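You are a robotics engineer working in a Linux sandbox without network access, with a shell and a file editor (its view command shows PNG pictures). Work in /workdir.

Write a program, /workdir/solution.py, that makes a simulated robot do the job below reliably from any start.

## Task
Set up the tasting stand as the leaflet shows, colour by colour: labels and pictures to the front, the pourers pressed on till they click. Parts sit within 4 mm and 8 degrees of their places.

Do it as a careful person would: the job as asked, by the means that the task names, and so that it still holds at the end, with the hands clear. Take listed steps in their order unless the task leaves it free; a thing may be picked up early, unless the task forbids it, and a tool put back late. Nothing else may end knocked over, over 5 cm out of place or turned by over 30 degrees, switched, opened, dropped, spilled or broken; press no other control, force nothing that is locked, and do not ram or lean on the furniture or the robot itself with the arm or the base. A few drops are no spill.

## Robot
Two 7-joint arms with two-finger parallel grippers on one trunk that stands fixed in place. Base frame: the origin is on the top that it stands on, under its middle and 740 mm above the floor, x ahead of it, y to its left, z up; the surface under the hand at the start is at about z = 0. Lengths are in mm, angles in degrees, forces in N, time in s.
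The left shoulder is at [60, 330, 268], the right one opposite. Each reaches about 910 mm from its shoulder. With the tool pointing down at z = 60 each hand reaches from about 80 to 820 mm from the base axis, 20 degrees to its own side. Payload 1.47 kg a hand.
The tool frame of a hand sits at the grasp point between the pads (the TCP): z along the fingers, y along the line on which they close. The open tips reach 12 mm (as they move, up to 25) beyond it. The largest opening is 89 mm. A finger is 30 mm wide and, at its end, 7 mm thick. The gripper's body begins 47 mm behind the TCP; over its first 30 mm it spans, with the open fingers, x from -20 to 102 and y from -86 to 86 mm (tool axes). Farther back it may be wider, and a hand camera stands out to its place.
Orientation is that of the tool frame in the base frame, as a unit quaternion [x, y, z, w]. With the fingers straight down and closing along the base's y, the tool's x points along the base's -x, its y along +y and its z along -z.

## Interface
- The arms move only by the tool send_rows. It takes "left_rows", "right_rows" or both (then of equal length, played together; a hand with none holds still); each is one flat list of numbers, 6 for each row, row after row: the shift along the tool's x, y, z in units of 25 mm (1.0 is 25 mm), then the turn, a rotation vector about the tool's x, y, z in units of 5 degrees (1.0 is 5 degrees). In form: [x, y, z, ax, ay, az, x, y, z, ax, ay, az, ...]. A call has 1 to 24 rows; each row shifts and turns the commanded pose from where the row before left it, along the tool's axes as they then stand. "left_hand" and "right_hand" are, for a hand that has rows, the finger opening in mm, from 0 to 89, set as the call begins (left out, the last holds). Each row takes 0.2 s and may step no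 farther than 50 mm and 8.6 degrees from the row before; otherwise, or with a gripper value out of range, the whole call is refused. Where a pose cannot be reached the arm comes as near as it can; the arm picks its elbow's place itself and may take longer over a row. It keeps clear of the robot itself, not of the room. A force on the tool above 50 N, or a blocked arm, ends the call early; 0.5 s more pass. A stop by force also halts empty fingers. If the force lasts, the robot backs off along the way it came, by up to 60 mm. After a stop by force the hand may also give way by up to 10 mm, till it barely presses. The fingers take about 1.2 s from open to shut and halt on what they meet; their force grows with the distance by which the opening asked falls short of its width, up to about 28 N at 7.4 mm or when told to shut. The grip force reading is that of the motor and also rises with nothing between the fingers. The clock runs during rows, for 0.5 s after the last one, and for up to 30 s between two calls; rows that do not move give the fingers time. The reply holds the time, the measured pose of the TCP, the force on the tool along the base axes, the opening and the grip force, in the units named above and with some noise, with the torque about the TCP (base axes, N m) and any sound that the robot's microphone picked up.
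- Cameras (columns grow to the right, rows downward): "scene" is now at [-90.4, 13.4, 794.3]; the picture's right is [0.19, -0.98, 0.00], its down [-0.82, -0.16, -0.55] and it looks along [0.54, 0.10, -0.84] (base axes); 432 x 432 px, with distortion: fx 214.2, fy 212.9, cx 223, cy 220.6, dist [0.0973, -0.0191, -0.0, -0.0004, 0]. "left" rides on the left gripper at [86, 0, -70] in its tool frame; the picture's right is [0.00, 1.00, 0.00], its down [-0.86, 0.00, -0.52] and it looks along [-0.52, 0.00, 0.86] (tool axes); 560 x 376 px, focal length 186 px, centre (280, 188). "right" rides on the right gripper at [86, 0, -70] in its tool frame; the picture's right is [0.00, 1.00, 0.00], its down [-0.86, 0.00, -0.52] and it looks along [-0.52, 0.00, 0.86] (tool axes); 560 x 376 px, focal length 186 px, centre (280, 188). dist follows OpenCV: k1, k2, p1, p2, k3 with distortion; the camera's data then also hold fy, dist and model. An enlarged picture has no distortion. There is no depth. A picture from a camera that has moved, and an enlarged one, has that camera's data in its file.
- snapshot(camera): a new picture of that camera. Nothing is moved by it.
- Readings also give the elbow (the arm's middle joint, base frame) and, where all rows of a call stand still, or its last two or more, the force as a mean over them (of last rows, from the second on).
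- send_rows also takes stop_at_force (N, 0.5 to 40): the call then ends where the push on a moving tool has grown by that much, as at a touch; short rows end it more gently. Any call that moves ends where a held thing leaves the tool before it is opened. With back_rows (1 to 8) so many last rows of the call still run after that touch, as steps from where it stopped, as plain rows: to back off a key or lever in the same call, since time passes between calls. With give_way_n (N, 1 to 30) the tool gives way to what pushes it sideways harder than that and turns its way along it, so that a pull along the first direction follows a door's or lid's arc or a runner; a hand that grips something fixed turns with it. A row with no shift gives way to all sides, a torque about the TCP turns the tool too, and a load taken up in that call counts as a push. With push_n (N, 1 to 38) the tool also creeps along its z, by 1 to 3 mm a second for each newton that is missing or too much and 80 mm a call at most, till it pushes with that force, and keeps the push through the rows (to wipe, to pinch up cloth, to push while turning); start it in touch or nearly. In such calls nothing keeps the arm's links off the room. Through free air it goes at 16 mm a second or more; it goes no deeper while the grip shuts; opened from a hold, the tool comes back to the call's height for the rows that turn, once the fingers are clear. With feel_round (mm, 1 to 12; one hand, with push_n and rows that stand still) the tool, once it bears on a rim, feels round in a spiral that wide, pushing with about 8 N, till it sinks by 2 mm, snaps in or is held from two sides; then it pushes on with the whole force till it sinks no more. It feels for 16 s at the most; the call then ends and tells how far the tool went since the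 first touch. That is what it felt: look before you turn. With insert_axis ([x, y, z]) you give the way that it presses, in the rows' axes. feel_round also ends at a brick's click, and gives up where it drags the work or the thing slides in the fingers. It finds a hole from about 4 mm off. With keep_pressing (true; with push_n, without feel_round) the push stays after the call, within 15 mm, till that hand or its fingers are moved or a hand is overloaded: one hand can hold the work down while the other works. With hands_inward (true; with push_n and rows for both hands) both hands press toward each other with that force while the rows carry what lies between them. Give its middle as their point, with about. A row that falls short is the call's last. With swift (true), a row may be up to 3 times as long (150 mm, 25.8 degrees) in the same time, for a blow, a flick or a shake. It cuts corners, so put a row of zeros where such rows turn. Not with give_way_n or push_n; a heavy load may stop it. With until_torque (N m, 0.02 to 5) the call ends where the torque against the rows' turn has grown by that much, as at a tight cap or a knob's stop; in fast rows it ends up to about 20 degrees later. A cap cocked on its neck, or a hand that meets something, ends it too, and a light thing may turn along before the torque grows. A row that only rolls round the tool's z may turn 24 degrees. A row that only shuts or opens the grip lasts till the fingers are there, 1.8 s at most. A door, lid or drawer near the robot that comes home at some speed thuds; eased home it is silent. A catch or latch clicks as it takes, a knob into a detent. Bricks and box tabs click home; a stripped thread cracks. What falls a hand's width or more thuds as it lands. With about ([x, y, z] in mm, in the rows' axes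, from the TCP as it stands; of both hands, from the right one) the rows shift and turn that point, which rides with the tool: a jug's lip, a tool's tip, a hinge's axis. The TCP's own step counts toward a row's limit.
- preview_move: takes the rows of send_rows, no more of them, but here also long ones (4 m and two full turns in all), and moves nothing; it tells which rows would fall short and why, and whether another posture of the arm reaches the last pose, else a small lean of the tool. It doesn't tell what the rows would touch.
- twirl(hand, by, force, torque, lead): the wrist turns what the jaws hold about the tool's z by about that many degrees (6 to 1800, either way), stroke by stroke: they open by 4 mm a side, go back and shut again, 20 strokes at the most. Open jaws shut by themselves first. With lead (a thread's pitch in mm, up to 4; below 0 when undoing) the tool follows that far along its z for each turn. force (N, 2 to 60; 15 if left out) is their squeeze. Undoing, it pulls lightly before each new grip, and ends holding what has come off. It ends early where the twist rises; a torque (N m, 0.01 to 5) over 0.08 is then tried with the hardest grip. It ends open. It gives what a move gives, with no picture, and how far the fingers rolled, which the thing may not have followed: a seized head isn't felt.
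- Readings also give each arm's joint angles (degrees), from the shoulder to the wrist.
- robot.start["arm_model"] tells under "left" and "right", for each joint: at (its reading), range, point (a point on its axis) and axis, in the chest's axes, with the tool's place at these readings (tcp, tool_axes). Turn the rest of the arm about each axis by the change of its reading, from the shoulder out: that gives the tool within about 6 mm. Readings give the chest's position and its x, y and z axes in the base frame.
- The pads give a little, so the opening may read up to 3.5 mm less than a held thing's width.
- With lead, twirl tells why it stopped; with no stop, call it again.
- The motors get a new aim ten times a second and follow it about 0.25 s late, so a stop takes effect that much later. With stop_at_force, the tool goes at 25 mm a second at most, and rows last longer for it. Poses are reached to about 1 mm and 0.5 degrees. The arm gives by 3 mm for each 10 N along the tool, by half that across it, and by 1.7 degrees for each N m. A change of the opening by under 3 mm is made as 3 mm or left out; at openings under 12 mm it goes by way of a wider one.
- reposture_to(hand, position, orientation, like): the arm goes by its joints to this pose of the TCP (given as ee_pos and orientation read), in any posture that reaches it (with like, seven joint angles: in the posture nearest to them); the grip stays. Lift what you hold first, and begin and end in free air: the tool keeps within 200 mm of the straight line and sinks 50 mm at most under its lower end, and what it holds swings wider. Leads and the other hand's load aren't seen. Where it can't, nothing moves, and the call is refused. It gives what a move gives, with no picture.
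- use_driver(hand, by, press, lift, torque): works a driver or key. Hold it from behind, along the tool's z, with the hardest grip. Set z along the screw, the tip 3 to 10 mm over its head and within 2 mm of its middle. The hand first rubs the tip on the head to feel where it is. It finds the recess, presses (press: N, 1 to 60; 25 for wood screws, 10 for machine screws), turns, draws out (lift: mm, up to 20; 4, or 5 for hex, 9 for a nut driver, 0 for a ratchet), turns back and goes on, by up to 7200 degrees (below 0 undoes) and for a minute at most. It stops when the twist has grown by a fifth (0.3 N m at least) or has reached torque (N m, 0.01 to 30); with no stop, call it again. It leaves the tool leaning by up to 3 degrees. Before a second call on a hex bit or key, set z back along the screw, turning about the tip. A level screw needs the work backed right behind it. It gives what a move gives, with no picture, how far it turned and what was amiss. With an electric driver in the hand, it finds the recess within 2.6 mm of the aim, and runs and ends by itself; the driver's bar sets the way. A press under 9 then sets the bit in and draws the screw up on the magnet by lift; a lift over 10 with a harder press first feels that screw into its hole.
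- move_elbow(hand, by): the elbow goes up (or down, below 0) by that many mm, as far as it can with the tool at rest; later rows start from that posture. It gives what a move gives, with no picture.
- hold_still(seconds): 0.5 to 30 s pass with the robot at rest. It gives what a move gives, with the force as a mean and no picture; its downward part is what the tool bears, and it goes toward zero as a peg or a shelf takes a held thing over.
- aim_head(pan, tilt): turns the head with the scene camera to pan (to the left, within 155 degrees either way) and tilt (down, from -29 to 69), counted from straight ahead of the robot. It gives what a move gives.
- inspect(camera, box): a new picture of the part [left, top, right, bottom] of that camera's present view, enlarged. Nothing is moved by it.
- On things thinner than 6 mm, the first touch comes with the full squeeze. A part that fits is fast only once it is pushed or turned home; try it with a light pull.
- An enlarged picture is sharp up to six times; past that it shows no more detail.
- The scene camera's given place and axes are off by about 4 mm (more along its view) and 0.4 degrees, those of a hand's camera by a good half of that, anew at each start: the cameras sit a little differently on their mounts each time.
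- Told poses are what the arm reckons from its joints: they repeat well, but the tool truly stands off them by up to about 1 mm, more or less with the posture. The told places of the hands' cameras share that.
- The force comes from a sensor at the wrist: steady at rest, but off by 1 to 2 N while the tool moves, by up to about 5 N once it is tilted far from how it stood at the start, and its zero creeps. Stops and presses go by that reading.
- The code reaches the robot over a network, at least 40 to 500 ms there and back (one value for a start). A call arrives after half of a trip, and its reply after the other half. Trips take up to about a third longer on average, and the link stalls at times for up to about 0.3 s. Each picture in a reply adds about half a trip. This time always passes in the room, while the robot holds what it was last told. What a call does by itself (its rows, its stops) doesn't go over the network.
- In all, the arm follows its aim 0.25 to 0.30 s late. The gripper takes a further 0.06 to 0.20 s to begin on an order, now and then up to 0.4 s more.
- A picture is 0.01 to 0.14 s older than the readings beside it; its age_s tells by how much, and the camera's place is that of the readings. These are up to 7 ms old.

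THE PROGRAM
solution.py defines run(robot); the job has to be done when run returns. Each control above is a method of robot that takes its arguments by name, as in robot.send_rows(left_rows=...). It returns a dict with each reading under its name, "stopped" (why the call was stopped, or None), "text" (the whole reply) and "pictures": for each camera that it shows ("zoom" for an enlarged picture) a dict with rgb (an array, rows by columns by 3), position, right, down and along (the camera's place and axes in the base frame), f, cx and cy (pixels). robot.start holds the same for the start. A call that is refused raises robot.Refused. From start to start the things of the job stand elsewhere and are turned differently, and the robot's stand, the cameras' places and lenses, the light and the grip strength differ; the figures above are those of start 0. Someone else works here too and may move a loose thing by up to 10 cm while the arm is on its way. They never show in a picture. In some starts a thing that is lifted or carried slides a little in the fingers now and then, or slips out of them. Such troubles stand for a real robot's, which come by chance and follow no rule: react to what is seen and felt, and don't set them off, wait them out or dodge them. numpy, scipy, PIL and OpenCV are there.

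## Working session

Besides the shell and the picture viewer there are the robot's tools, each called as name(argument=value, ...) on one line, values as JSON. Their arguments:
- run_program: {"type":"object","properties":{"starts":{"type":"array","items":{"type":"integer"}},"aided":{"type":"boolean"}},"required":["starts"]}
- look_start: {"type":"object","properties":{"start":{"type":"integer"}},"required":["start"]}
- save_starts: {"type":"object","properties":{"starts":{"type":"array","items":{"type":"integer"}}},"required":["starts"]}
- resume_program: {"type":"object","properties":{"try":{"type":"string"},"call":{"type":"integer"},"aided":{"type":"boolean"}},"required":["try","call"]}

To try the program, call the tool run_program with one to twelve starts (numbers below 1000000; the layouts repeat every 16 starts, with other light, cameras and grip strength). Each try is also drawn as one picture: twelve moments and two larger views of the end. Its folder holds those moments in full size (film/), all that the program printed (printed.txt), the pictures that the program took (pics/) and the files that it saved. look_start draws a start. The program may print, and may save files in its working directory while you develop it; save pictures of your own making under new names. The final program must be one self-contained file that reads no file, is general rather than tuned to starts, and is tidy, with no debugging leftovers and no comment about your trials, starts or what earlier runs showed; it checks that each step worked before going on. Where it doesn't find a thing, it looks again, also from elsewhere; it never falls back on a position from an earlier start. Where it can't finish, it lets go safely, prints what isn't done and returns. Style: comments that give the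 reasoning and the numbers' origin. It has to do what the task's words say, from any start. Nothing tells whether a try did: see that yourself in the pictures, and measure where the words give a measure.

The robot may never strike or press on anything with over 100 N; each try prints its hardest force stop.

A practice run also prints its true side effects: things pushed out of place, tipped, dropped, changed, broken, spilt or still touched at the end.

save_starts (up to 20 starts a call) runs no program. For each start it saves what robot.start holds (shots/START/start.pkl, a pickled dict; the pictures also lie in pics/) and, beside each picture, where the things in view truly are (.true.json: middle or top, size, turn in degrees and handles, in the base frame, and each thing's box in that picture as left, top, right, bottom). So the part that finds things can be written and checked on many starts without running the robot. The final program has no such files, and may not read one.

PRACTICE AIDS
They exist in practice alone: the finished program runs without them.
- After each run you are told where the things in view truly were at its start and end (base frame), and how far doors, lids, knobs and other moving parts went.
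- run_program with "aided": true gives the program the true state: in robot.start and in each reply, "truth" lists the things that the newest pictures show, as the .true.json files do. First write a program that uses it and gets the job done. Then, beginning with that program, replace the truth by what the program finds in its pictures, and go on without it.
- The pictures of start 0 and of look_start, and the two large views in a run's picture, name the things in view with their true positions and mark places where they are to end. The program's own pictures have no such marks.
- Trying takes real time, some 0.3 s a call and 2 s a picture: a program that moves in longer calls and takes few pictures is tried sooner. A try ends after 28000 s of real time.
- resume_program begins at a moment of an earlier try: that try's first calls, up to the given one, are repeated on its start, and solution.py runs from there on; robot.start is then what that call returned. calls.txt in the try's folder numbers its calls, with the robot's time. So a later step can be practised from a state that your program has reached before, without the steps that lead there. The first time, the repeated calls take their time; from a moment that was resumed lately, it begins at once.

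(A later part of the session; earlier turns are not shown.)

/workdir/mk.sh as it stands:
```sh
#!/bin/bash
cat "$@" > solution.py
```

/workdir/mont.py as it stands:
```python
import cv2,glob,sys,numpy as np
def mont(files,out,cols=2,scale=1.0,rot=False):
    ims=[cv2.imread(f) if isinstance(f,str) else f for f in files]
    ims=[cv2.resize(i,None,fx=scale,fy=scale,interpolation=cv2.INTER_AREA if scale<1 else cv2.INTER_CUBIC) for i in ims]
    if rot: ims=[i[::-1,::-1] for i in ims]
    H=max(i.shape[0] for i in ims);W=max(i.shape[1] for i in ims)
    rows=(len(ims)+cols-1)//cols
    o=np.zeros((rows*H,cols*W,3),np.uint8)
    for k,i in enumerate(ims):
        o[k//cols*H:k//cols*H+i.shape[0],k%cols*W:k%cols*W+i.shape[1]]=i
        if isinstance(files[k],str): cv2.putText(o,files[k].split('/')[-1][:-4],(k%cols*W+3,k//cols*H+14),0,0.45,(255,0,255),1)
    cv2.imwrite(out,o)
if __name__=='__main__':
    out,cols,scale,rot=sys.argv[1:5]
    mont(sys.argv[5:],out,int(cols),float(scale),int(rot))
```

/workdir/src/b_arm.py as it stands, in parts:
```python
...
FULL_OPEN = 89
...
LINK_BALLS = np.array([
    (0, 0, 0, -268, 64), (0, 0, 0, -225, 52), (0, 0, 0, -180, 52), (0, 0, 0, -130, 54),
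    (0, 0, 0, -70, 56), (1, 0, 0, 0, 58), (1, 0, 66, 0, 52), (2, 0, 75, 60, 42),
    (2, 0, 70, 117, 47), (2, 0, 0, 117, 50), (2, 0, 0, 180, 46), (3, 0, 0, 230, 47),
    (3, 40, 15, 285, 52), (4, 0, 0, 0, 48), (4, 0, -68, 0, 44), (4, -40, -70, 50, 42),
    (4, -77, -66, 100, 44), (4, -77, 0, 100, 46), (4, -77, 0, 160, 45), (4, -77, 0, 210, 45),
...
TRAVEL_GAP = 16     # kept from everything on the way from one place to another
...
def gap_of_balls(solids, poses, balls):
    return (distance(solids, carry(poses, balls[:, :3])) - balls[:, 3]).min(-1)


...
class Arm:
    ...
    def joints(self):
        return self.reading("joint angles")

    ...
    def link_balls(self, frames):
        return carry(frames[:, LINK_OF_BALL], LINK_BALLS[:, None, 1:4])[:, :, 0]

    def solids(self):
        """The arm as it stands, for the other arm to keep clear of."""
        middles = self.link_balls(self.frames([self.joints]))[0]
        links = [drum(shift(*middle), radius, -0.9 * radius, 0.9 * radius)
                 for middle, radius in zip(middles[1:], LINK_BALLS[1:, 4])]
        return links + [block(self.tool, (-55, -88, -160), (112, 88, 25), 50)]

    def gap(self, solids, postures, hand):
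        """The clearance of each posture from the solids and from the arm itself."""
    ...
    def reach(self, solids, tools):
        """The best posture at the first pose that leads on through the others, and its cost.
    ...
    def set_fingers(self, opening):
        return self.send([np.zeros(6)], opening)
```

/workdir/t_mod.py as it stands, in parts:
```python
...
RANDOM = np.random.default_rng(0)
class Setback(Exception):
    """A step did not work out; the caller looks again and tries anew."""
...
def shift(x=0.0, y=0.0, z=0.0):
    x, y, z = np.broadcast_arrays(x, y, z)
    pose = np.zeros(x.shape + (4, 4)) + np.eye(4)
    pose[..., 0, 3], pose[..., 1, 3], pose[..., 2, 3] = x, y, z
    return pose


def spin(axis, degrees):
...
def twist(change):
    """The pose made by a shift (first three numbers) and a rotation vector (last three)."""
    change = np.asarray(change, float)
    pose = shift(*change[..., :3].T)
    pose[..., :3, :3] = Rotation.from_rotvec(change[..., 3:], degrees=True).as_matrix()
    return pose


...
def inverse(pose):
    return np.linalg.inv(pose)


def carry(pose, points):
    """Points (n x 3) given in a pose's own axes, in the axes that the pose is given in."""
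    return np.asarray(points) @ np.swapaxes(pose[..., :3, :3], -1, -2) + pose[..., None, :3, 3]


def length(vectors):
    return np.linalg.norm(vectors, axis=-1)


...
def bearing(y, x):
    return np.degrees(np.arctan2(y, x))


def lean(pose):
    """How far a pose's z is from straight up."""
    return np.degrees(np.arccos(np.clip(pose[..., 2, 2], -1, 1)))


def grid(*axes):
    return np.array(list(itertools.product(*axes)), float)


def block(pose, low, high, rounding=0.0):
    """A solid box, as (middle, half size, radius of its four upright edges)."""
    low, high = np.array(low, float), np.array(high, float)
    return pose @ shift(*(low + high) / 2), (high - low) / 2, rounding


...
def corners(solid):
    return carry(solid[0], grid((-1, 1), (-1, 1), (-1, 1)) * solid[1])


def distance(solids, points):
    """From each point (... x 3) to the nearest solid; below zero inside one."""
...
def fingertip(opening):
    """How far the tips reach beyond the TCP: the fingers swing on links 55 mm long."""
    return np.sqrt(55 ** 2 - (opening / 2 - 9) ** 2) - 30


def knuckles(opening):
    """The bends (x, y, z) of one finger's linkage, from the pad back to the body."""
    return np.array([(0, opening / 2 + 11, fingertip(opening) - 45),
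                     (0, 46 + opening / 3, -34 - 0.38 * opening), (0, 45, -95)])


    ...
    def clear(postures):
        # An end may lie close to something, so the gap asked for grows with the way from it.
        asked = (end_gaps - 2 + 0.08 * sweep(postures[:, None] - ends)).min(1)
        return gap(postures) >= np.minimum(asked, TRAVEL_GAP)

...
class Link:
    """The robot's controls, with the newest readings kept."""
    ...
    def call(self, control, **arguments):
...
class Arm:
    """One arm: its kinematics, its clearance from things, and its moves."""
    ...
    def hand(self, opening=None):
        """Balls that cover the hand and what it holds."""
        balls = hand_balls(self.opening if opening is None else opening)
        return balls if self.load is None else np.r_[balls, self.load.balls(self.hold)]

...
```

```bash
cd /workdir/src && cat > c_view.py <<'E'
# ----------------------------------------------------------------------------- pictures

# A hand camera in the tool's axes (x to the picture's right, y down it, z along the view).
CAMERA_MOUNT = shift(86, 0, -70) @ spin("y", -31.08) @ spin("z", 90)
PICTURE_SIZE = np.array([560, 376])
FOCAL_LENGTH = 186

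# Tints are (log R/G, log B/G) against the grey table, so brightness and colour cast drop
# out. Each material is a line of tints, measured in pictures from glare to full colour.
TINTS = {
    "yellow": ((0.0, -0.42), (0.03, -1.05), (0.03, -1.8)),
    "orange": ((0.33, -0.14), (0.45, -0.4), (0.55, -0.85), (0.9, -1.2)),
    "green": ((-0.15, -0.1), (-0.35, -0.52), (-0.6, -1.0)),
    "blue": ((-0.22, 0.2), (-0.72, 0.39), (-1.4, 0.6)),
    "oak": ((0.17, -0.2), (0.27, -0.42)),           # the stand
    "pine": ((0.07, -0.14), (0.1, -0.27)),          # the boards that the parts come on
    "grey": ((0.02, -0.02), (-0.03, 0.08)),         # table, walls and paper
    "navy": ((-0.2, 0.45), (-0.6, 0.95)),           # the window frame
}
COLOURS = ("yellow", "orange", "green", "blue")
TINT_STEP, TINT_LIMIT = 0.02, 2.0


def tint_tables():
    """For each material, how likely it is at each tint: the nearest line wins, softly."""
    steps = np.arange(-TINT_LIMIT, TINT_LIMIT + TINT_STEP, TINT_STEP)
    tints = grid(steps, steps)
    weights = {}
    for name, line in TINTS.items():
        dots = np.concatenate([np.linspace(a, b, 25) for a, b in zip(line, line[1:])])
        weights[name] = np.exp(-length(tints[:, None] - dots).min(1) / 0.03)
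    total = sum(weights.values())
    return {name: (weight / total).reshape(len(steps), -1).astype(np.float32)
            for name, weight in weights.items()}


TINT_TABLES = tint_tables()


class Camera:
    """A hand camera, with what has been learned about its seat and its colour cast."""

    def __init__(self, arm):
        self.arm = arm
        self.seat = np.eye(4)       # its true pose in the axes of its told pose
        self.cast = np.zeros(2)     # the tint in which it shows the grey table

    def enlarged(self, low, size):
        box = [int(edge) for edge in (*low, *(low + size))]
        return self.arm.link.call("inspect", camera=self.arm.side, box=box)["pictures"]["zoom"]

    def snapshot(self):
        return self.arm.link.call("snapshot", camera=self.arm.side)["pictures"][self.arm.side]

    def wide_view(self):
        """The whole view at twice the detail, from four quarters brought to one exposure."""
        whole = self.snapshot()
        rgb = cv2.resize(whole["rgb"], None, fx=2, fy=2).astype(np.float32)
        width, height = PICTURE_SIZE
        for left, top in itertools.product((0, width), (0, height)):
            quarter = self.enlarged(np.array([left, top]) // 2, PICTURE_SIZE // 2)["rgb"]
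            place = rgb[top:top + height, left:left + width]
            place[:] = quarter * (place.mean() / quarter.mean())
        doubled = {name: 2 * whole[name] for name in ("f", "cx", "cy")}
        return View(self, {**whole, **doubled, "rgb": rgb.clip(0, 255).astype(np.uint8)})

    def close_view(self, points):
        """The part of the view that holds these points, enlarged."""
        local = carry(inverse(self.arm.tool @ CAMERA_MOUNT), points)
        pixels = local[:, :2] / local[:, 2:].clip(20) * FOCAL_LENGTH + PICTURE_SIZE / 2
        low, high = pixels.min(0).clip(0, PICTURE_SIZE), pixels.max(0).clip(0, PICTURE_SIZE)
        share = max(((high - low) / PICTURE_SIZE).max(), 0.2)
        if share > 0.9:
            return View(self, self.snapshot())
        size = np.round(PICTURE_SIZE * share)
        low = np.round((low + high - size) / 2).clip(0, PICTURE_SIZE - size)
        return View(self, self.enlarged(low, size))

    def learn_cast(self, views):
        """Takes the commonest tint of the table top in these views as grey."""
        spots = grid(range(60, 700, 8), range(-480, 600, 8), [0])
        tints = np.concatenate([view.at(view.tint, spots)[view.at(view.seen, spots) > 0]
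                                for view in views])
        # Wood is warmer than the table, so the search begins among the cooler tints.
        self.cast = np.array([np.percentile(tints[:, 0], 35), np.percentile(tints[:, 1], 65)])
        for _ in range(20):
            weights = np.exp(-(length(tints - self.cast) / 0.04) ** 2)
            self.cast = weights @ tints / weights.sum()
        for view in views:
            view.maps.clear()


class View:
    """One picture with its camera's pose, and maps of which material shows where."""

    def __init__(self, camera, picture):
        self.camera = camera
        self.rgb = picture["rgb"]
        self.told = shift(*picture["position"])
        axes = np.array([picture["right"], picture["down"], picture["along"]]).T
        self.told[:3, :3] = Rotation.from_matrix(axes).as_matrix()
        # The told centre counts from the picture's corner, array indices from a pixel's middle.
        self.lens = np.array([[picture["f"], 0, picture["cx"] - 0.5],
                              [0, picture["f"], picture["cy"] - 0.5], [0, 0, 1]])
        logs = np.log(cv2.GaussianBlur(self.rgb.astype(np.float32), (0, 0), 0.9) + 4)
        self.tint = logs[..., ::2] - logs[..., 1:2]
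        self.light = logs.max(2)
        self.maps = {}
        self.seen = 1 - self.outline(self.own_hand(camera.arm), self.told)
        self.seen[[0, -1]] = self.seen[:, [0, -1]] = 0

    @staticmethod
    def own_hand(arm):
        """Convex pieces that cover the camera's own gripper, with 3 mm to spare."""
        inner, tip = arm.opening / 2, fingertip(arm.opening)
        linkage = knuckles(arm.opening)[:, None] + grid((-18, 18), (-15, 15), (-15, 15))
        finger = [grid((-18, 18), (inner - 3, inner + 15), (tip - 45, tip + 3)),
                  np.r_[linkage.reshape(-1, 3), [(18, 8, -50), (-18, 8, -50)]]]
        pieces = finger + [piece * (1, -1, 1) for piece in finger]
        pieces.append(grid((-23, 30), (-53, 53), (-75, -43)))
        return [carry(arm.tool, piece) for piece in pieces]

    @property
    def pose(self):
        return self.told @ self.camera.seat

    @property
    def eye(self):
        return self.pose[:3, 3]

    def pixels(self, points, pose=None):
        rays = carry(inverse(self.pose if pose is None else pose), points)
        rays[..., 2] = rays[..., 2].clip(1)
        return (rays @ self.lens.T)[..., :2] / rays[..., 2:]

    def at(self, image, points):
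        """The image's values where these points show; its rim stands for all beyond it."""
        last = np.array(image.shape[1::-1]) - 1
        pixels = np.round(self.pixels(points)).clip(0, last).astype(int)
        return image[pixels[..., 1], pixels[..., 0]]

    def outline(self, pieces, pose=None):
        """A mask of convex pieces, each given by its corners."""
        mask = np.zeros(self.rgb.shape[:2], np.uint8)
        for piece in pieces:
            if (carry(inverse(self.told), piece)[:, 2] > 1).mean() > 0.5:
                pixels = np.round(self.pixels(piece, pose)).clip(-3e4, 3e4).astype(np.int32)
                cv2.fillConvexPoly(mask, cv2.convexHull(pixels), 1)
        return mask.astype(np.float32)

    def shows(self, material):
        """How likely each pixel is to show the material; zero behind the own hand."""
        if material not in self.maps:
            # Black plastic has about a third of the picture's middle brightness.
            level = np.median(self.light[::4, ::4][self.seen[::4, ::4] > 0])
            if material == "black":
                likely = ((level - self.light - 0.55) / 0.3).clip(0, 1)
            else:
                tint = (self.tint - self.camera.cast).clip(-TINT_LIMIT, TINT_LIMIT)
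                index = np.round((tint + TINT_LIMIT) / TINT_STEP).astype(int)
                likely = TINT_TABLES[material][index[..., 0], index[..., 1]]
            self.maps[material] = (likely * self.seen).astype(np.float32)
        return self.maps[material]


def panel(pose, across, up, step, layer=0):
    """Patches over a rectangle in a pose's x-z plane, facing its -y.

    A patch is its middle, its normal times its area, and the layer that it should match.
    """
    counts = [max(1, round((high - low) / step)) for low, high in (across, up)]
    x, z = (np.linspace(*span, 2 * count + 1)[1::2] for span, count in zip((across, up), counts))
    middles = carry(pose, grid(x, [0], z))
    area = np.ptp(across) * np.ptp(up) / len(middles)
    return np.c_[middles, np.tile([*(-pose[:3, 1] * area), layer], (len(middles), 1))]


def lid(height, along_x, along_y, step, layer=0):
    """Patches over a level rectangle, facing up."""
    return panel(shift(z=height) @ spin("x", -90), along_x, along_y, step, layer)


class Match:
    """Scores poses of a patch model by what the pictures show where its patches would be.

    Each view brings a stack of layers, positive where they suit the thing and negative
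    where they don't. The score is their sum over the area (mm^2) turned to the cameras.
    """

    def __init__(self, patches, views, layers):
        self.patches = np.concatenate(patches).astype(np.float32)
        self.views = views
        self.layers = [np.array(stack, np.float32) for stack in layers]

    def __call__(self, poses):
        if len(poses) > 200:
            return np.concatenate([self(poses[i:i + 200]) for i in range(0, len(poses), 200)])
        middles, normals = self.patches[:, :3], self.patches[:, 3:6]
        layer = self.patches[:, 6].astype(np.int32)
        back = inverse(poses)
        total = np.zeros(len(poses))
        for view, layers in zip(self.views, self.layers):
            eyes = carry(back, [view.eye])[:, 0].astype(np.float32)
            ranges = (eyes ** 2).sum(1)[:, None] - 2 * eyes @ middles.T + (middles ** 2).sum(1)
            areas = (eyes @ normals.T - (middles * normals).sum(1)).clip(0) / np.sqrt(ranges + 1)
            onto = (view.lens @ (inverse(view.pose) @ poses)[:, :3]).astype(np.float32)
            rays = onto[:, :, :3] @ middles.T + onto[:, :, 3:]
            depth = rays[:, 2].clip(1)
            _, height, width = layers.shape
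            columns = (rays[:, 0] / depth + 0.5).clip(0, width - 1).astype(np.int32)
            rows = (rays[:, 1] / depth + 0.5).clip(0, height - 1).astype(np.int32)
            values = layers.ravel()[(layer * height + rows) * width + columns]
            total += (values * areas * (depth > 1)).sum(1)
        return total


def climb(score, pose, spread, rounds=9, tries=70):
    """The best pose near a first guess, and its score, by a shrinking random search.

    spread is how far to search at first: three shifts and three turns, in the base's axes.
    """
    spread, middle = np.array(spread, float), np.zeros(6)
    place = shift(*pose[:3, 3])
    best = pose, -np.inf
    for _ in range(rounds):
        changes = middle + RANDOM.normal(size=(tries, 6)) * spread
        changes[0] = middle
        poses = place @ twist(changes) @ inverse(place) @ pose
        scores = score(poses)
        order = np.argsort(-scores)[:tries // 7]
        if scores[order[0]] > best[1]:
            best = poses[order[0]], scores[order[0]]
        middle = changes[order].mean(0)
        spread = 0.35 * spread + 0.65 * changes[order].std(0)
    return best


def on_table(places):
    """Level poses from rows of x, y and turn."""
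    return shift(places[:, 0], places[:, 1]) @ spin("z", places[:, 2])


def search(score, poses, spread, keep=3):
    """Climbs from the best few of many poses."""
    best = poses[np.argsort(-score(poses))[:keep]]
    return max((climb(score, pose, spread) for pose in best), key=lambda found: found[1])


E
cat > e_find.py <<'E'
# ------------------------------------------------------------------------ finding things

def find_room(views):
    """The room's pose, from the blue window frame on the wall behind the table."""
    face = shift(x=-FRAME_DEPTH) @ spin("z", -90)      # its x runs toward the side wall
    (right, left), low, high = FRAME_SPAN, FRAME_FOOT, FRAME_FOOT + FRAME_WIDTH
    patches = [panel(face, (-left, -right), (low, high), 14),
               panel(face, (-left, FRAME_WIDTH - left), (high, 480), 14),
               panel(face, (-right - FRAME_WIDTH, -right), (high, 480), 14),
               panel(face, (-left, -right), (low - 28, low), 14, layer=1),
               panel(face, (-right, 28 - right), (low, 400), 14, layer=1),
               panel(face, (-left - 28, -left), (low, 400), 14, layer=1)]
    layers = [(view.shows("navy") - 0.2 * view.seen, -view.shows("navy")) for view in views]
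    rough = Match([np.concatenate(patches)[::7]], views, layers)
    # The robot stands on the table, so the corner lies within the table's size of it.
    places = grid(range(450, 900, 20), range(-950, -300, 50), range(-60, 61, 3))
    poses = spin("z", places[:, 2]) @ shift(places[:, 0], places[:, 1])
    middle = shift(y=(left + right) / 2)                # turned about this, it settles sooner
    fine = Match(patches, views, layers)
    poses = poses[np.argsort(-rough(poses))[:100]] @ middle
    pose, score = search(lambda poses: fine(poses @ inverse(middle)), poses, (25, 30, 0, 0, 0, 2))
    return pose @ inverse(middle), score


def find_leaflet(views, room):
    """The leaflet's pose, from where the brown drawings lie on its white page."""
    page = LEAFLET_PAGE
    drawings = (((59, 196), (27, 109)), ((-80, 35), (28, 80)), ((-185, -112), (180, 213)))
    margins = (((-208, 208), (2, 16)), ((-208, -198), (16, 300)), ((199, 208), (16, 300)),
               ((47, 56), (16, 140)), ((56, 199), (113, 145)), ((-198, -96), (75, 105)),
               ((-198, -100), (140, 168)), ((-198, -100), (224, 245)))
    patches = [panel(page, *spans, 11) for spans in drawings]
    patches += [panel(page, *spans, 11, layer=1) for spans in margins]
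    inks = [view.seen - view.shows("grey") for view in views]
    match = Match(patches, views, [(ink - 0.3 * view.seen, -1.3 * ink)
                                   for view, ink in zip(views, inks)])
    places = grid(range(-220, -70, 18), range(220, 1000, 18), range(-110, -69, 5))
    return search(match, room @ on_table(places), (12, 12, 0, 0, 0, 3))


E
cat > d_world.py <<'E'
# ---------------------------------------------------------------- the room and its things
# All sizes here were measured in pictures from the hand cameras.

# The room's origin is the table's far right corner, where the two walls meet;
# its x points into the back wall and its y along it to the left.
TABLE_SIZE = (800, 1200)
FRAME_DEPTH, FRAME_WIDTH, FRAME_FOOT, FRAME_SPAN = 38, 55, 204, (30, 1122)
FURNITURE = (
    ((-2000, -500, -500), (500, 2500, 0)),          # table and bench
    ((0, -500, -500), (500, 2500, 2000)),           # back wall
    ((-2000, -500, -500), (500, 0, 2000)),          # side wall
    ((-FRAME_DEPTH, FRAME_SPAN[0], FRAME_FOOT), (100, FRAME_SPAN[1], 2000)),    # window
    ((-275, 1150, 380), (100, 2500, 2000)),         # shelf
    ((-2000, -100, -500), (-890, 125, 2000)),       # door frame
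    ((-700, 1230, -100), (100, 2500, 140)),         # what stands on the bench
)
# The leaflet's page, 420 by 305, leans back on an easel; its origin is its lower edge's middle.
LEAFLET_PAGE = shift(y=-96.5) @ spin("x", -29)


E
cd /workdir && cat > b.sh <<'E'
#!/bin/bash
cd /workdir; cat src/[a-z]_*.py > t_mod.py
E
chmod +x b.sh; ./b.sh; cat > dv.py <<'E'
import pickle,time,json,glob,numpy as np,cv2
from t_mod import *
from mont import mont
class FakeRobot: pass
def start_views(s):
    r=FakeRobot(); r.start=pickle.load(open(f'shots/{s}/start.pkl','rb')); L=Link(r); V=[]
    for side in ('left','right'):
        c=Camera(Arm(L,side)); v=View(c,r.start['pictures'][side]); c.learn_cast([v]); V.append(v)
    return V
def xyy(T): return [round(float(x),1) for x in (T[0,3],T[1,3],bearing(T[1,0],T[0,0]))]
def draw(im,v,solid,col):
    C=corners(solid)
    for i in range(8):
        for j in range(i):
            if bin(i^j).count('1')==1:
                P=np.linspace(C[i],C[j],40); ok=carry(inverse(v.pose),P)[:,2]>15; u=v.pixels(P)
                if ok.sum()>1: cv2.polylines(im,[np.int32(u[ok]*8)],False,col,1,cv2.LINE_AA,3)
E
python3 - <<'E'
from dv import *
ims=[]
for s in range(16):
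    V=start_views(s); t=time.time(); room,sc=find_room(V); t1=time.time(); lf,sl=find_leaflet(V,room)
    tr=[x for x in json.load(open(f'shots/{s}/pics/000_left.true.json')) if isinstance(x,dict) and x.get('name')=='leaflet'] if isinstance(json.load(open(f'shots/{s}/pics/000_left.true.json')),list) else [x for x in json.load(open(f'shots/{s}/pics/000_left.true.json'))['things'] if x['name']=='leaflet']
    print(s,xyy(room),int(sc),xyy(lf),int(sl),[(x['centre'],x['yaw']) for x in tr],round(t1-t,1),round(time.time()-t1,1),V[0].camera.cast.round(2),V[1].camera.cast.round(2))
    if s in(0,2,9):
      for v in V:
        im=(v.rgb[...,::-1]*(0.5+0.5*v.seen[...,None])).astype(np.uint8).copy(); im[...,1][v.seen==0]+=30
        draw(im,v,block(room,*FURNITURE[3]),(0,0,255)); draw(im,v,block(room,(-800,0,-1),(0,1200,0)),(0,255,255)); draw(im,v,block(lf@LEAFLET_PAGE,(-210,0,0),(210,1,305)),(255,0,255)); ims.append(im)
mont(ims,'v/m.png',2,0.9)
E
```

```text
0 [635.5, -607.1, -23.8] 782 [860.5, 147.0, -95.0] 1024 [] 0.1 0.0 [ 0.03 -0.1 ] [ 0.07 -0.12]
1 [736.3, 188.2, 52.1] 149 [270.6, 254.8, -13.3] 3630 [] 0.1 0.0 [ 0.08 -0.11] [ 0.09 -0.09]
2 [1013.8, 57.2, 61.9] 1765 [554.3, 49.8, -53.6] 12058 [([556.0, 47.0, 133.0], -54.0)] 0.1 0.0 [ 0.06 -0.07] [ 0.07 -0.06]
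3 [653.1, -559.8, -14.1] 575 [629.8, 15.4, -93.3] 13231 [] 0.1 0.0 [ 0.04 -0.08] [ 0.04 -0.09]
4 [784.1, -436.2, 7.6] 3613 [632.4, 84.3, -83.7] 9500 [([628.0, 79.0, 133.0], -83.0)] 0.1 0.0 [ 0.05 -0.1 ] [ 0.04 -0.09]
5 [699.8, -511.7, -12.5] 6048 [619.8, 53.0, -93.2] 11150 [([618.0, 51.0, 133.0], -93.0)] 0.1 0.0 [ 0.05 -0.1 ] [ 0.02 -0.09]
6 [624.7, -565.2, -13.5] 1852 [551.8, 75.6, -82.3] 12277 [] 0.1 0.0 [ 0.04 -0.06] [ 0.08 -0.09]
7 [712.5, -457.4, 1.0] 3035 [554.2, 115.6, -85.0] 11742 [([556.0, 113.0, 133.0], -85.0)] 0.1 0.1 [ 0.03 -0.11] [ 0.03 -0.11]
8 [1103.5, -223.4, 35.2] 213 [613.4, 125.7, -76.5] 15048 [] 0.1 0.1 [ 0.05 -0.11] [ 0.05 -0.1 ]
9 [574.0, -689.9, -10.8] 1476 [602.7, -98.1, -101.7] 11775 [] 0.1 0.1 [ 0.08 -0.13] [ 0.06 -0.1 ]
10 [705.1, 205.7, 57.5] 909 [247.7, 338.7, -43.8] 1731 [] 0.1 0.0 [ 0.04 -0.13] [ 0.13 -0.16]
11 [1024.7, -457.2, 23.1] 2946 [591.1, 29.3, -87.5] 13244 [([587.0, 24.0, 133.0], -88.0)] 0.1 0.0 [ 0.   -0.11] [ 0.03 -0.11]
12 [693.4, -532.1, -3.4] 9617 [618.6, 43.9, -93.5] 12627 [] 0.1 0.0 [ 0.06 -0.11] [ 0.06 -0.1 ]
13 [860.7, -668.4, 8.8] 4075 [551.0, 62.9, -80.9] 13941 [([551.0, 60.0, 133.0], -81.0)] 0.1 0.0 [ 0.08 -0.15] [ 0.08 -0.15]
14 [818.6, 347.2, 59.5] 440 [300.7, 388.3, -19.8] 2418 [([587.0, 80.0, 133.0], -77.0)] 0.1 0.0 [ 0.07 -0.14] [ 0.06 -0.14]
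15 [809.4, 462.7, 52.5] 594 [425.4, 474.8, -43.1] 2123 [] 0.1 0.1 [ 0.05 -0.07] [ 0.03 -0.07]
```

View /workdir/v/m.png

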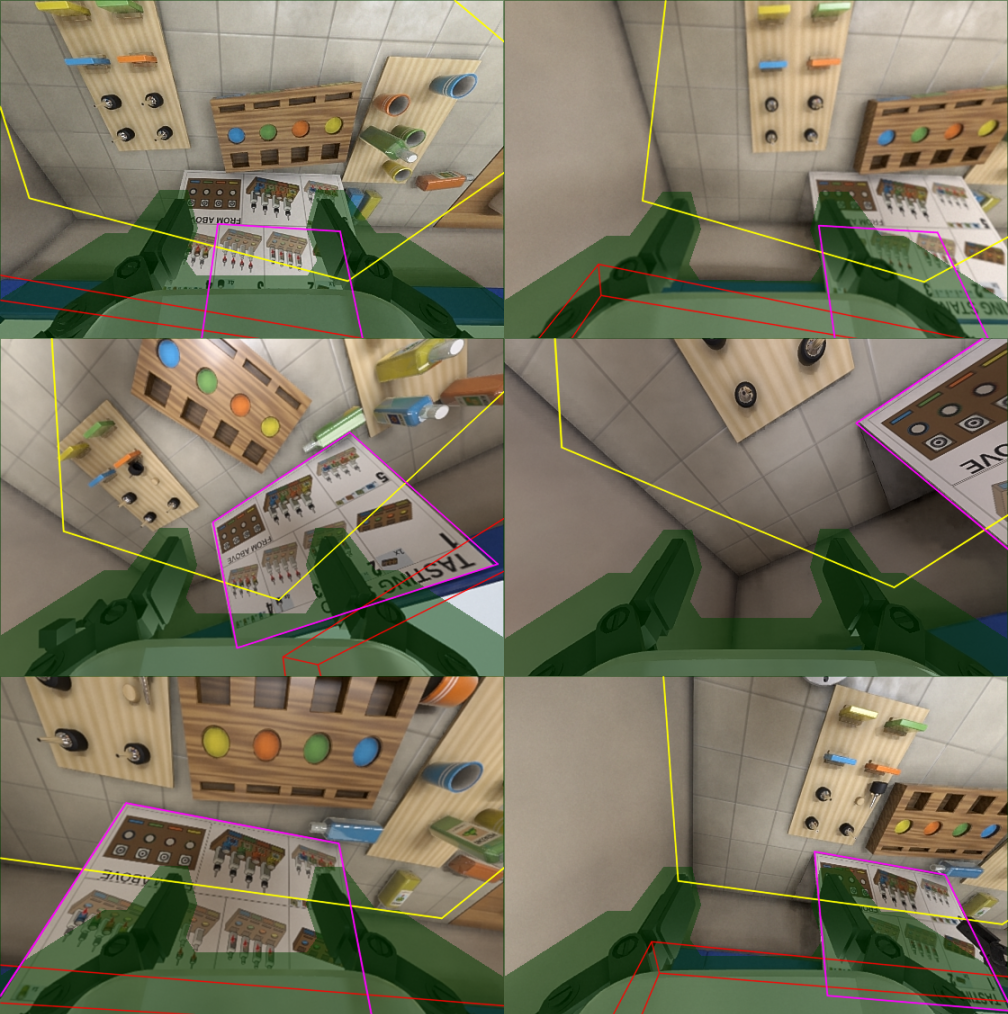

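```bash
cd /workdir/src && df -h /workdir | tail -1 && python3 - <<'E'
import re
s=open('c_view.py').read()
s=s.replace('''        linkage = knuckles(arm.opening)[:, None] + grid((-18, 18), (-15, 15), (-15, 15))
        finger = [grid((-18, 18), (inner - 3, inner + 15), (tip - 45, tip + 3)),
                  np.r_[linkage.reshape(-1, 3), [(18, 8, -50), (-18, 8, -50)]]]
        pieces = finger + [piece * (1, -1, 1) for piece in finger]
        pieces.append(grid((-23, 30), (-53, 53), (-75, -43)))''','''        linkage = knuckles(arm.opening)[:, None] + grid((-11, 11), (-11, 11), (-11, 11))
        finger = [np.r_[grid((-17, 17), (inner - 2.5, inner + 15), (tip - 42, tip - 11)),
                        grid((-17, 17), (inner - 2.5, inner + 9), [tip + 2])],
                  np.r_[linkage.reshape(-1, 3), grid((-16, 16), [inner / 2 + 2], [-55])]]
        pieces = finger + [piece * (1, -1, 1) for piece in finger]
        pieces.append(grid((-20, 23), (-48, 48), (-70, -48)))''').replace("with 3 mm to spare","with 2 mm to spare")
open('c_view.py','w').write(s)
s=open('e_find.py').read()
s=s.replace('def find_leaflet(views, room):','def find_leaflet(views):').replace('''    places = grid(range(-220, -70, 18), range(220, 1000, 18), range(-110, -69, 5))
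    return search(match, room @ on_table(places), (12, 12, 0, 0, 0, 3))''','''    # It stands somewhere ahead, with its page more or less toward the robot.
    places = grid(range(420, 780, 16), range(-400, 401, 16), range(-50, 51, 5))
    poses = spin("z", places[:, 2]) @ shift(places[:, 0], places[:, 1]) @ spin("z", -90)
    return search(match, poses, (12, 12, 0, 0, 0, 3))''')
s=s.replace('def find_room(views):','def find_room(views, guess):')
a=s.index('    rough = Match'); b=s.index('    return pose @ inverse(middle), score')
s=s[:a]+'''    match = Match(patches, views, layers)
    middle = shift(y=(left + right) / 2)                # turned about this, it settles sooner
    poses = guess @ middle @ on_table(grid(range(-40, 200, 20), range(-300, 301, 50),
                                           range(-15, 16, 3)))
    pose, score = search(lambda poses: match(poses @ inverse(middle)), poses, (25, 30, 0, 0, 0, 2))
'''+s[b:]
open('e_find.py','w').write(s)
s=open('b_arm.py').read()
s=s.replace('''    def solids(self):
        """The arm as it stands, for the other arm to keep clear of."""
        middles = self.link_balls(self.frames([self.joints]))[0]
''','''    def solids(self, posture):
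        """The arm in a posture, for the other arm to keep clear of."""
        frames = self.frames([posture])
        middles = self.link_balls(frames)[0]
''').replace("[block(self.tool, (-55","[block(frames[0, 7], (-55").replace("zip(middles[1:], LINK_BALLS[1:, 4])","zip(middles, LINK_BALLS[:, 4])")
open('b_arm.py','w').write(s)
E
cat >> d_world.py <<'E'
# The robot's own trunk, between the arms.
TRUNK = block(np.eye(4), (-150, -65, 0), (65, 65, 950), 60)

# The stand's origin is under its middle; its front is toward -y. Each of its four columns
# has a pocket for the bottle at the back, a well for the cup and a slot for the tile.
STAND_HALF, STAND_TOP = (145, 85), 38
COLUMNS = (-105, -35, 35, 105)
POCKET_Y, WELL_Y, SLOT_Y = 54, -6.5, -64.5
POCKET_FLOOR, WELL_FLOOR, SLOT_FLOOR = 16, 28, 24
BOARD_HALF, BOARD_TOP = (90, 145), 9


class Part:
    """A loose part. Its origin is the middle of its foot; its label or picture faces -y."""

    kind = ""
    height = 0
    boxes = ()          # half width, half depth, bottom, top, radius of the upright edges
    cover = ()          # balls that hold it: x, y, z, radius

    def __init__(self, colour, pose=None):
        self.colour, self.pose = colour, pose

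    def __str__(self):
        return f"{self.colour} {self.kind}"

    @property
    def middle(self):
        return carry(self.pose, [(0, 0, self.height / 2)])[0]

    @property
    def upright(self):
        return lean(self.pose) < 20

    def solids(self):
        return [block(self.pose, (-x, -y, bottom), (x, y, top), rounding)
                for x, y, bottom, top, rounding in self.boxes]

    def balls(self, pose):
        balls = np.array(self.cover, float)
        return np.c_[carry(pose, balls[:, :3]), balls[:, 3]]

    def surroundings(self, margin):
        """The corners of a box round it."""
        x, y = np.max(self.boxes, 0)[:2] + margin
        return carry(self.pose, grid((-x, x), (-y, y), (-margin, self.height + margin)))


class Bottle(Part):
    kind, height = "bottle", 126
    boxes = ((18, 18, 0, 101, 4), (10, 10, 101, 126, 10))
    cover = ((0, 0, 16, 24), (0, 0, 40, 24), (0, 0, 63, 24), (0, 0, 86, 24), (0, 0, 115, 14))


class Pourer(Part):
    kind, height = "pourer", 54
    boxes = ((14, 14, 0, 22, 14), (5, 5, 22, 54, 5))
    cover = ((0, 0, 11, 17), (0, 0, 42, 13))


class Cup(Part):
    kind, height = "cup", 50
    boxes = ((18, 18, 0, 25, 18), (20, 20, 25, 50, 20))
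    cover = ((0, 0, 15, 21), (0, 0, 36, 24))


class Tile(Part):
    kind, height = "tile", 42
    boxes = ((24, 4.5, 0, 42, 1),)
    cover = tuple(grid((-12, 12), [0], (11, 31), [15]))


class World:
    """What has been seen so far."""

    def __init__(self):
        self.room = self.leaflet = self.stand = None
        self.boards, self.parts = [], []

    def leaflet_solid(self):
        return block(self.leaflet @ LEAFLET_PAGE, (-212, -1, -60), (212, 150, 307))

    def stand_solid(self):
        x, y = STAND_HALF
        return block(self.stand, (-x, -y, 0), (x, y, STAND_TOP))

    def solids(self, without=()):
        solids = [block(self.room, *box) for box in FURNITURE] + [TRUNK, self.leaflet_solid()]
        if self.stand is None or not self.parts:
            # Until the table has been surveyed, a bottle may stand anywhere on it.
            return solids + [block(self.room, (-TABLE_SIZE[0], 0, 0), (0, TABLE_SIZE[1], 140))]
        x, y = BOARD_HALF
        solids += [block(board, (-x, -y, 0), (x, y, BOARD_TOP)) for board in self.boards]
        solids.append(self.stand_solid())
        for part in self.parts:
            if part.pose is not None and part not in without:
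                solids += part.solids()
        return solids


E
cat > g_body.py <<'E'
# ------------------------------------------------------------------- the robot as a whole

class Body:
    """Both arms with their cameras. One works at a time; the other waits out of the way."""

    def __init__(self, robot, world):
        self.link, self.world = Link(robot), world
        self.arms = [Arm(self.link, "left"), Arm(self.link, "right")]
        self.cameras = {arm: Camera(arm) for arm in self.arms}
        self.working = None

    def other(self, arm):
        return self.arms[arm is self.arms[0]]

    def rest_posture(self, arm):
        """Raised over its own shoulder, turned as far as the furniture asks for."""
        postures = grid(range(-10, 91, 20), (-8, 8), [0], [48], [0], [105], [0])
        postures[:, 6] = np.clip(arm.joints[6], -90, 90)
        gaps = arm.gap(self.world.solids(), postures, arm.hand())
        return postures[np.argmax(gaps.clip(None, 40) - 0.05 * np.abs(postures[:, 0]))]

    def obstacles(self, arm, without=()):
        other = self.other(arm)
        posture = other.joints if self.working is arm else self.rest_posture(other)
        return self.world.solids(without=(arm.load, *without)) + other.solids(posture)

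    def rest(self, arm):
        other = self.other(arm)
        arm.travel(self.world.solids() + other.solids(other.joints), self.rest_posture(arm))

    def travel(self, arm, posture):
        if self.working is not arm:
            self.working = None
            self.rest(self.other(arm))
            self.working = arm
        arm.travel(self.obstacles(arm), posture)

    def aim(self, arms, target, eyes, prices):
        """Points a camera at the target from the cheapest eye in reach, and returns it."""
        away = eyes - target
        facing = (shift(*eyes.T) @ spin("z", bearing(away[:, 1], away[:, 0]))
                  @ spin("y", 180 + bearing(length(away[:, :2]), away[:, 2])))
        # The fingers fill the picture's lower part, so the target goes above its middle.
        rolls = spin("z", np.arange(0, 360, 30)) @ spin("x", -14) @ inverse(CAMERA_MOUNT)
        tools = (facing[:, None] @ rolls).reshape(-1, 4, 4)
        prices = np.repeat(prices, len(rolls)) + ((180 - lean(tools)) / 75) ** 2
        order = np.argsort(prices)[:600]
        offers = []
        for arm in arms:
            solids = self.obstacles(arm)
            clear = gap_of_balls(solids, tools[order], arm.hand(FULL_OPEN)) > TRAVEL_GAP + 12
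            best = np.inf
            for i in order[clear][:150]:
                if prices[i] > best:
                    break
                posture, cost = arm.reach(solids, tools[i:i + 1])
                if cost < np.inf:
                    best = min(best, prices[i] + cost)
                    offers.append((prices[i] + cost + (arm is not self.working), arm, posture))
        for _, arm, posture in sorted(offers, key=lambda offer: offer[0])[:3]:
            try:
                self.travel(arm, posture)
            except Setback as setback:
                print(setback)
                continue
            if arm.opening < FULL_OPEN - 20:
                arm.set_fingers(FULL_OPEN)
            return self.cameras[arm]
        raise Setback("no camera can be brought to look there")

    def look_from(self, arms, target, direction, slope, reach):
        """Aims from about that compass direction, slope and distance, with a free sight."""
        changes = grid(range(-180, 180, 20), (-24, -12, 0, 12, 24), (1, 1.25, 1.6))
        slopes = (slope + changes[:, 1]).clip(20, 88)
        rays = spin("z", direction + changes[:, 0]) @ spin("y", -slopes)
        eyes = target + rays[:, :3, 0] * reach * changes[:, 2:]
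        prices = (changes[:, 0] / 40) ** 2 + (changes[:, 1] / 18) ** 2 + 3 * (changes[:, 2] - 1)
        itself = [part for part in self.world.parts
                  if part.pose is not None and length(part.middle - target) < 15]
        sight = target + (eyes - target)[:, None] * np.linspace(0.15, 0.9, 14)[:, None]
        prices += 3 * (1 - distance(self.world.solids(itself), sight).min(1) / 20).clip(0, 1.5)
        return self.aim(arms, target, eyes, prices)


E
cat > h_job.py <<'E'
# ------------------------------------------------------------------------------ the job

class Job:
    def __init__(self, robot):
        self.world = World()
        self.body = Body(robot, self.world)
        self.left, self.right = self.body.arms

    def find_surroundings(self):
        world, body = self.world, self.body
        views = []
        for arm, camera in body.cameras.items():
            views.append(View(camera, body.link.readings["pictures"][arm.side]))
            camera.learn_cast(views[-1:])
        world.leaflet, score = find_leaflet(views)
        print('leaflet', xyy(world.leaflet), int(score))
        # The easel stands against the back wall; that does as the room for a look at the wall.
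        world.room = world.leaflet @ spin("z", 90) @ shift(95, -TABLE_SIZE[1] / 2 + 70)
        for arm, along in ((self.right, 330), (self.left, 700)):
            eye, target = carry(world.room, [(-430, along, 440), (0, along, 200)])
            eyes = eye + grid((-50, 0, 50), (-50, 0, 50), (0, 50))
            camera = body.aim([arm], target, eyes, length(eyes - eye) / 100)
            views.append(View(camera, camera.snapshot()))
            world.room, score = find_room(views, world.room)
            print('room', xyy(world.room), int(score))
        return views

    def survey(self):
        views = []
        for x, y in ((-300, 980), (-540, 940), (-330, 700), (-540, 560), (-500, 260), (-270, 300)):
            eye, target = carry(self.world.room, [(x, y, 400), (x + 30, y, 0)])
            eyes = eye + grid((-80, 0, 80), (-160, -80, 0, 80), (0, 50))
            camera = self.body.aim(self.body.arms, target, eyes, length(eyes - eye) / 80)
            views.append(camera.wide_view())
        return views
E
cd /workdir && cat > dev0.py <<'E'

import pickle, os, time
def xyy(T): return [round(float(x),1) for x in (T[0,3],T[1,3],bearing(T[1,0],T[0,0]))]
TRUTH={}; TAG=['']; NV=[0]
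LOG=open('log.txt','w')
def log(*a): print(*a,file=LOG,flush=True)
_call=Link.call; NC=[0]
def call(self,control,**a):
    try: r=_call(self,control,**a)
    except Setback as e: log('REFUSED',e); raise
    NC[0]+=1
    for t in (r.get('truth') or []):
        k=t['name']
        if 'pourer' in k and 'board' not in k:
            same=[n for n in TRUTH if n.startswith('black pourer') and length(np.array(TRUTH[n]['centre'])-t['centre'])<8]
            k=same[0] if same else k+str(len(TRUTH))
        TRUTH[k]=t
    if control in('send_rows','reposture_to'):
        h=a.get('hand') or ('left' if 'left_rows' in a else 'right')
        log(NC[0],round(r['clock'],1),control,h,r[h+'_ee_pos'],'F',r[h+'_force'],'w',r[h+'_grip_width'],r[h+'_finger_force'],np.round(r[h+'_joint angles']).astype(int).tolist(),
            ('dq %.0f'%np.abs(np.array(a['like'])-r[h+'_joint angles']).max()) if 'like' in a else {k:v for k,v in a.items() if 'rows' not in k},r['stopped'] or '')
    return r
Link.call=call
_vi=View.__init__
os.makedirs('views',exist_ok=True)
def vi(self,camera,picture):
    _vi(self,camera,picture); NV[0]+=1; self.number=NV[0]
    rd={k:v for k,v in camera.arm.link.readings.items() if k not in('pictures','arm_model','truth')}
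    pickle.dump(dict(side=camera.arm.side,picture={**picture,'rgb':cv2.imencode('.png',picture['rgb'])[1]},readings=rd,tag=TAG[0],truth=dict(TRUTH),seat=camera.seat,cast=camera.cast,call=NC[0]),open('views/%03d.pkl'%NV[0],'wb'))
    log('view',NV[0],TAG[0])
View.__init__=vi
def true_part(t):
    n=t['name']; cls={'bottle':Bottle,'cup':Cup,'pourer':Pourer,'tile':Tile}.get(n.split()[-1])
    if cls: return cls(n.split()[0],shift(*t['centre'])@spin('z',t['yaw'])@spin('y',t.get('tilt',0) or 0)@shift(z=-cls.height/2))
def flat(t): return shift(*t['centre'][:2])@spin('z',t['yaw'])
E
cat > e2.py <<'E'
def run(robot):
    job=Job(robot); w=job.world; b=job.body
    TAG[0]='room'; job.find_surroundings()
    TAG[0]='survey'; job.survey()
    w.stand=flat(TRUTH['tasting stand']); w.parts=[p for p in map(true_part,TRUTH.values()) if p]
    print(len(w.parts),'parts',b.link.readings['clock'])
    def tryl(f):
        try: f()
        except Setback as e: print(TAG[0],e)
    for arm in (job.right,job.left):
        TAG[0]='stand'; mid=carry(w.stand,[(0,0,38)])[0]; d0=bearing(*(arm.shoulder-mid)[1::-1])
        for d,sl in((d0+70,60),(d0-70,60),(d0+180,75)):
            tryl(lambda:b.look_from([arm],mid,d,sl,200).close_view(corners(w.stand_solid())))
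        for p in w.parts:
            if (p.kind in('tile','pourer'))==(arm is job.right):
                if p.kind in('tile','pourer','cup') and p.upright and RANDOM.random()<0.4: continue
                TAG[0]=str(p)+' %d %d'%tuple(p.middle[:2]); d0=bearing(*(arm.shoulder-p.middle)[1::-1])
                for d in (d0+60,d0-60):
                    tryl(lambda:b.look_from([arm],p.middle,d,55,130+p.height*0.6).close_view(p.surroundings(15)))
    print(b.link.readings['clock'],time.process_time())
E
./b.sh && ./mk.sh t_mod.py dev0.py e2.py && python3 -c "
import json;d=json.load(open('runs/007_start2/truth.json'));print(type(d));print(str(d)[:900])"
```

```text
/dev/vda        252G  1.5G   80G   2% /
<class 'list'>
[{'name': 'tasting stand', 'centre': [287.0, -112.0, 19.0], 'size': [290.0, 170.0, 38.0], 'yaw': -122.0, 'tilt': 0, 'foot_top_z': [0.0, 38.0]}, {'name': 'yellow sample bottle', 'centre': [241.0, 191.0, 72.0], 'size': [36.0, 36.0, 126.0], 'yaw': -55.0, 'tilt': 0, 'foot_top_z': [9.0, 135.0]}, {'name': 'yellow picture tile', 'centre': [387.0, -449.0, 30.0], 'size': [48.0, 9.0, 42.0], 'yaw': -60.0, 'tilt': 0, 'foot_top_z': [9.0, 51.0]}, {'name': 'orange sample bottle', 'centre': [280.0, 334.0, 72.0], 'size': [36.0, 36.0, 126.0], 'yaw': 54.0, 'tilt': 0, 'foot_top_z': [9.0, 135.0]}, {'name': 'orange liqueur cup', 'centre': [114.0, 129.0, 34.0], 'size': [40.0, 39.0, 50.0], 'yaw': -15.0, 'tilt': 0, 'foot_top_z': [9.0, 59.0]}, {'name': 'orange picture tile', 'centre': [403.0, -336.0, 30.0], 'size': [48.0, 9.0, 42.0], 'yaw': -60.0, 'tilt': 0, 'foot_top_z': [9.0, 51.0]}, {'name': 'green sample bott
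```

run_program(starts=[2], aided=true)

```text
start 2: the program ran to its end; ended at 184 s after 109 calls; force stops 0; side effects: none; picture: runs/011_start2/film.png
truly, at the start (base frame, mm): tasting stand middle [287.0, -112.0, 19.0], turned -122.0 degrees; yellow sample bottle middle [241.0, 191.0, 72.0], turned -55.0 degrees; yellow picture tile middle [387.0, -449.0, 30.0], turned -60.0 degrees; orange sample bottle middle [280.0, 334.0, 72.0], turned 54.0 degrees; orange liqueur cup middle [114.0, 129.0, 34.0], turned -15.0 degrees; orange picture tile middle [403.0, -336.0, 30.0], turned -60.0 degrees; green sample bottle middle [352.0, 112.0, 18.0], turned -55.0 degrees; green picture tile middle [342.0, -371.0, 30.0], turned -60.0 degrees; blue sample bottle middle [310.0, 213.0, 72.0], turned 44.0 degrees; blue picture tile middle [448.0, -414.0, 30.0], turned -60.0 degrees; black pourer middle [524.0, -266.0, 36.0], turned -60.0 degrees; black pourer middle [569.0, -344.0, 36.0], turned -60.0 degrees; black pourer middle [438.0, -343.0, 20.0], turned -145.0 degrees; black pourer middle [508.0, -379.0, 36.0], turned -60.0 degrees; pourer board middle [460.0, -355.0, 10.0], turned -60.0 degrees; leaflet middle [556.0, 47.0, 133.0], turned -54.0 degrees
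truly, at the end (base frame, mm): tasting stand middle [287.0, -112.0, 19.0], turned -122.0 degrees; yellow sample bottle middle [241.0, 191.0, 72.0], turned -55.0 degrees; yellow liqueur cup middle [183.0, 145.0, 34.0], turned -57.0 degrees; yellow picture tile middle [387.0, -449.0, 30.0], turned -60.0 degrees; orange sample bottle middle [280.0, 334.0, 72.0], turned 54.0 degrees; orange liqueur cup middle [114.0, 129.0, 34.0], turned -15.0 degrees; orange picture tile middle [403.0, -336.0, 30.0], turned -60.0 degrees; green sample bottle middle [352.0, 112.0, 18.0], turned -55.0 degrees; green liqueur cup middle [157.0, 233.0, 34.0], turned 150.0 degrees; green picture tile middle [342.0, -371.0, 30.0], turned -60.0 degrees; blue sample bottle middle [310.0, 213.0, 72.0], turned 44.0 degrees; blue liqueur cup middle [12.0, 235.0, 18.0], turned -136.0 degrees; blue picture tile middle [448.0, -414.0, 30.0], turned -60.0 degrees; black pourer middle [524.0, -266.0, 36.0], turned -60.0 degrees; black pourer middle [569.0, -344.0, 36.0], turned -60.0 degrees; black pourer middle [438.0, -343.0, 20.0], turned -145.0 degrees
leaflet [554.4, 49.7, -53.7] 12061
room [956.3, -371.5, 31.9] 23605
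room [964.4, -367.7, 33.3] 39217
16 parts 46.0
the left arm has no clear way
the left arm has no clear way
the left arm has no clear way
blue cup 12 235 no camera can be brought to look there
183.8 11.501205362
```

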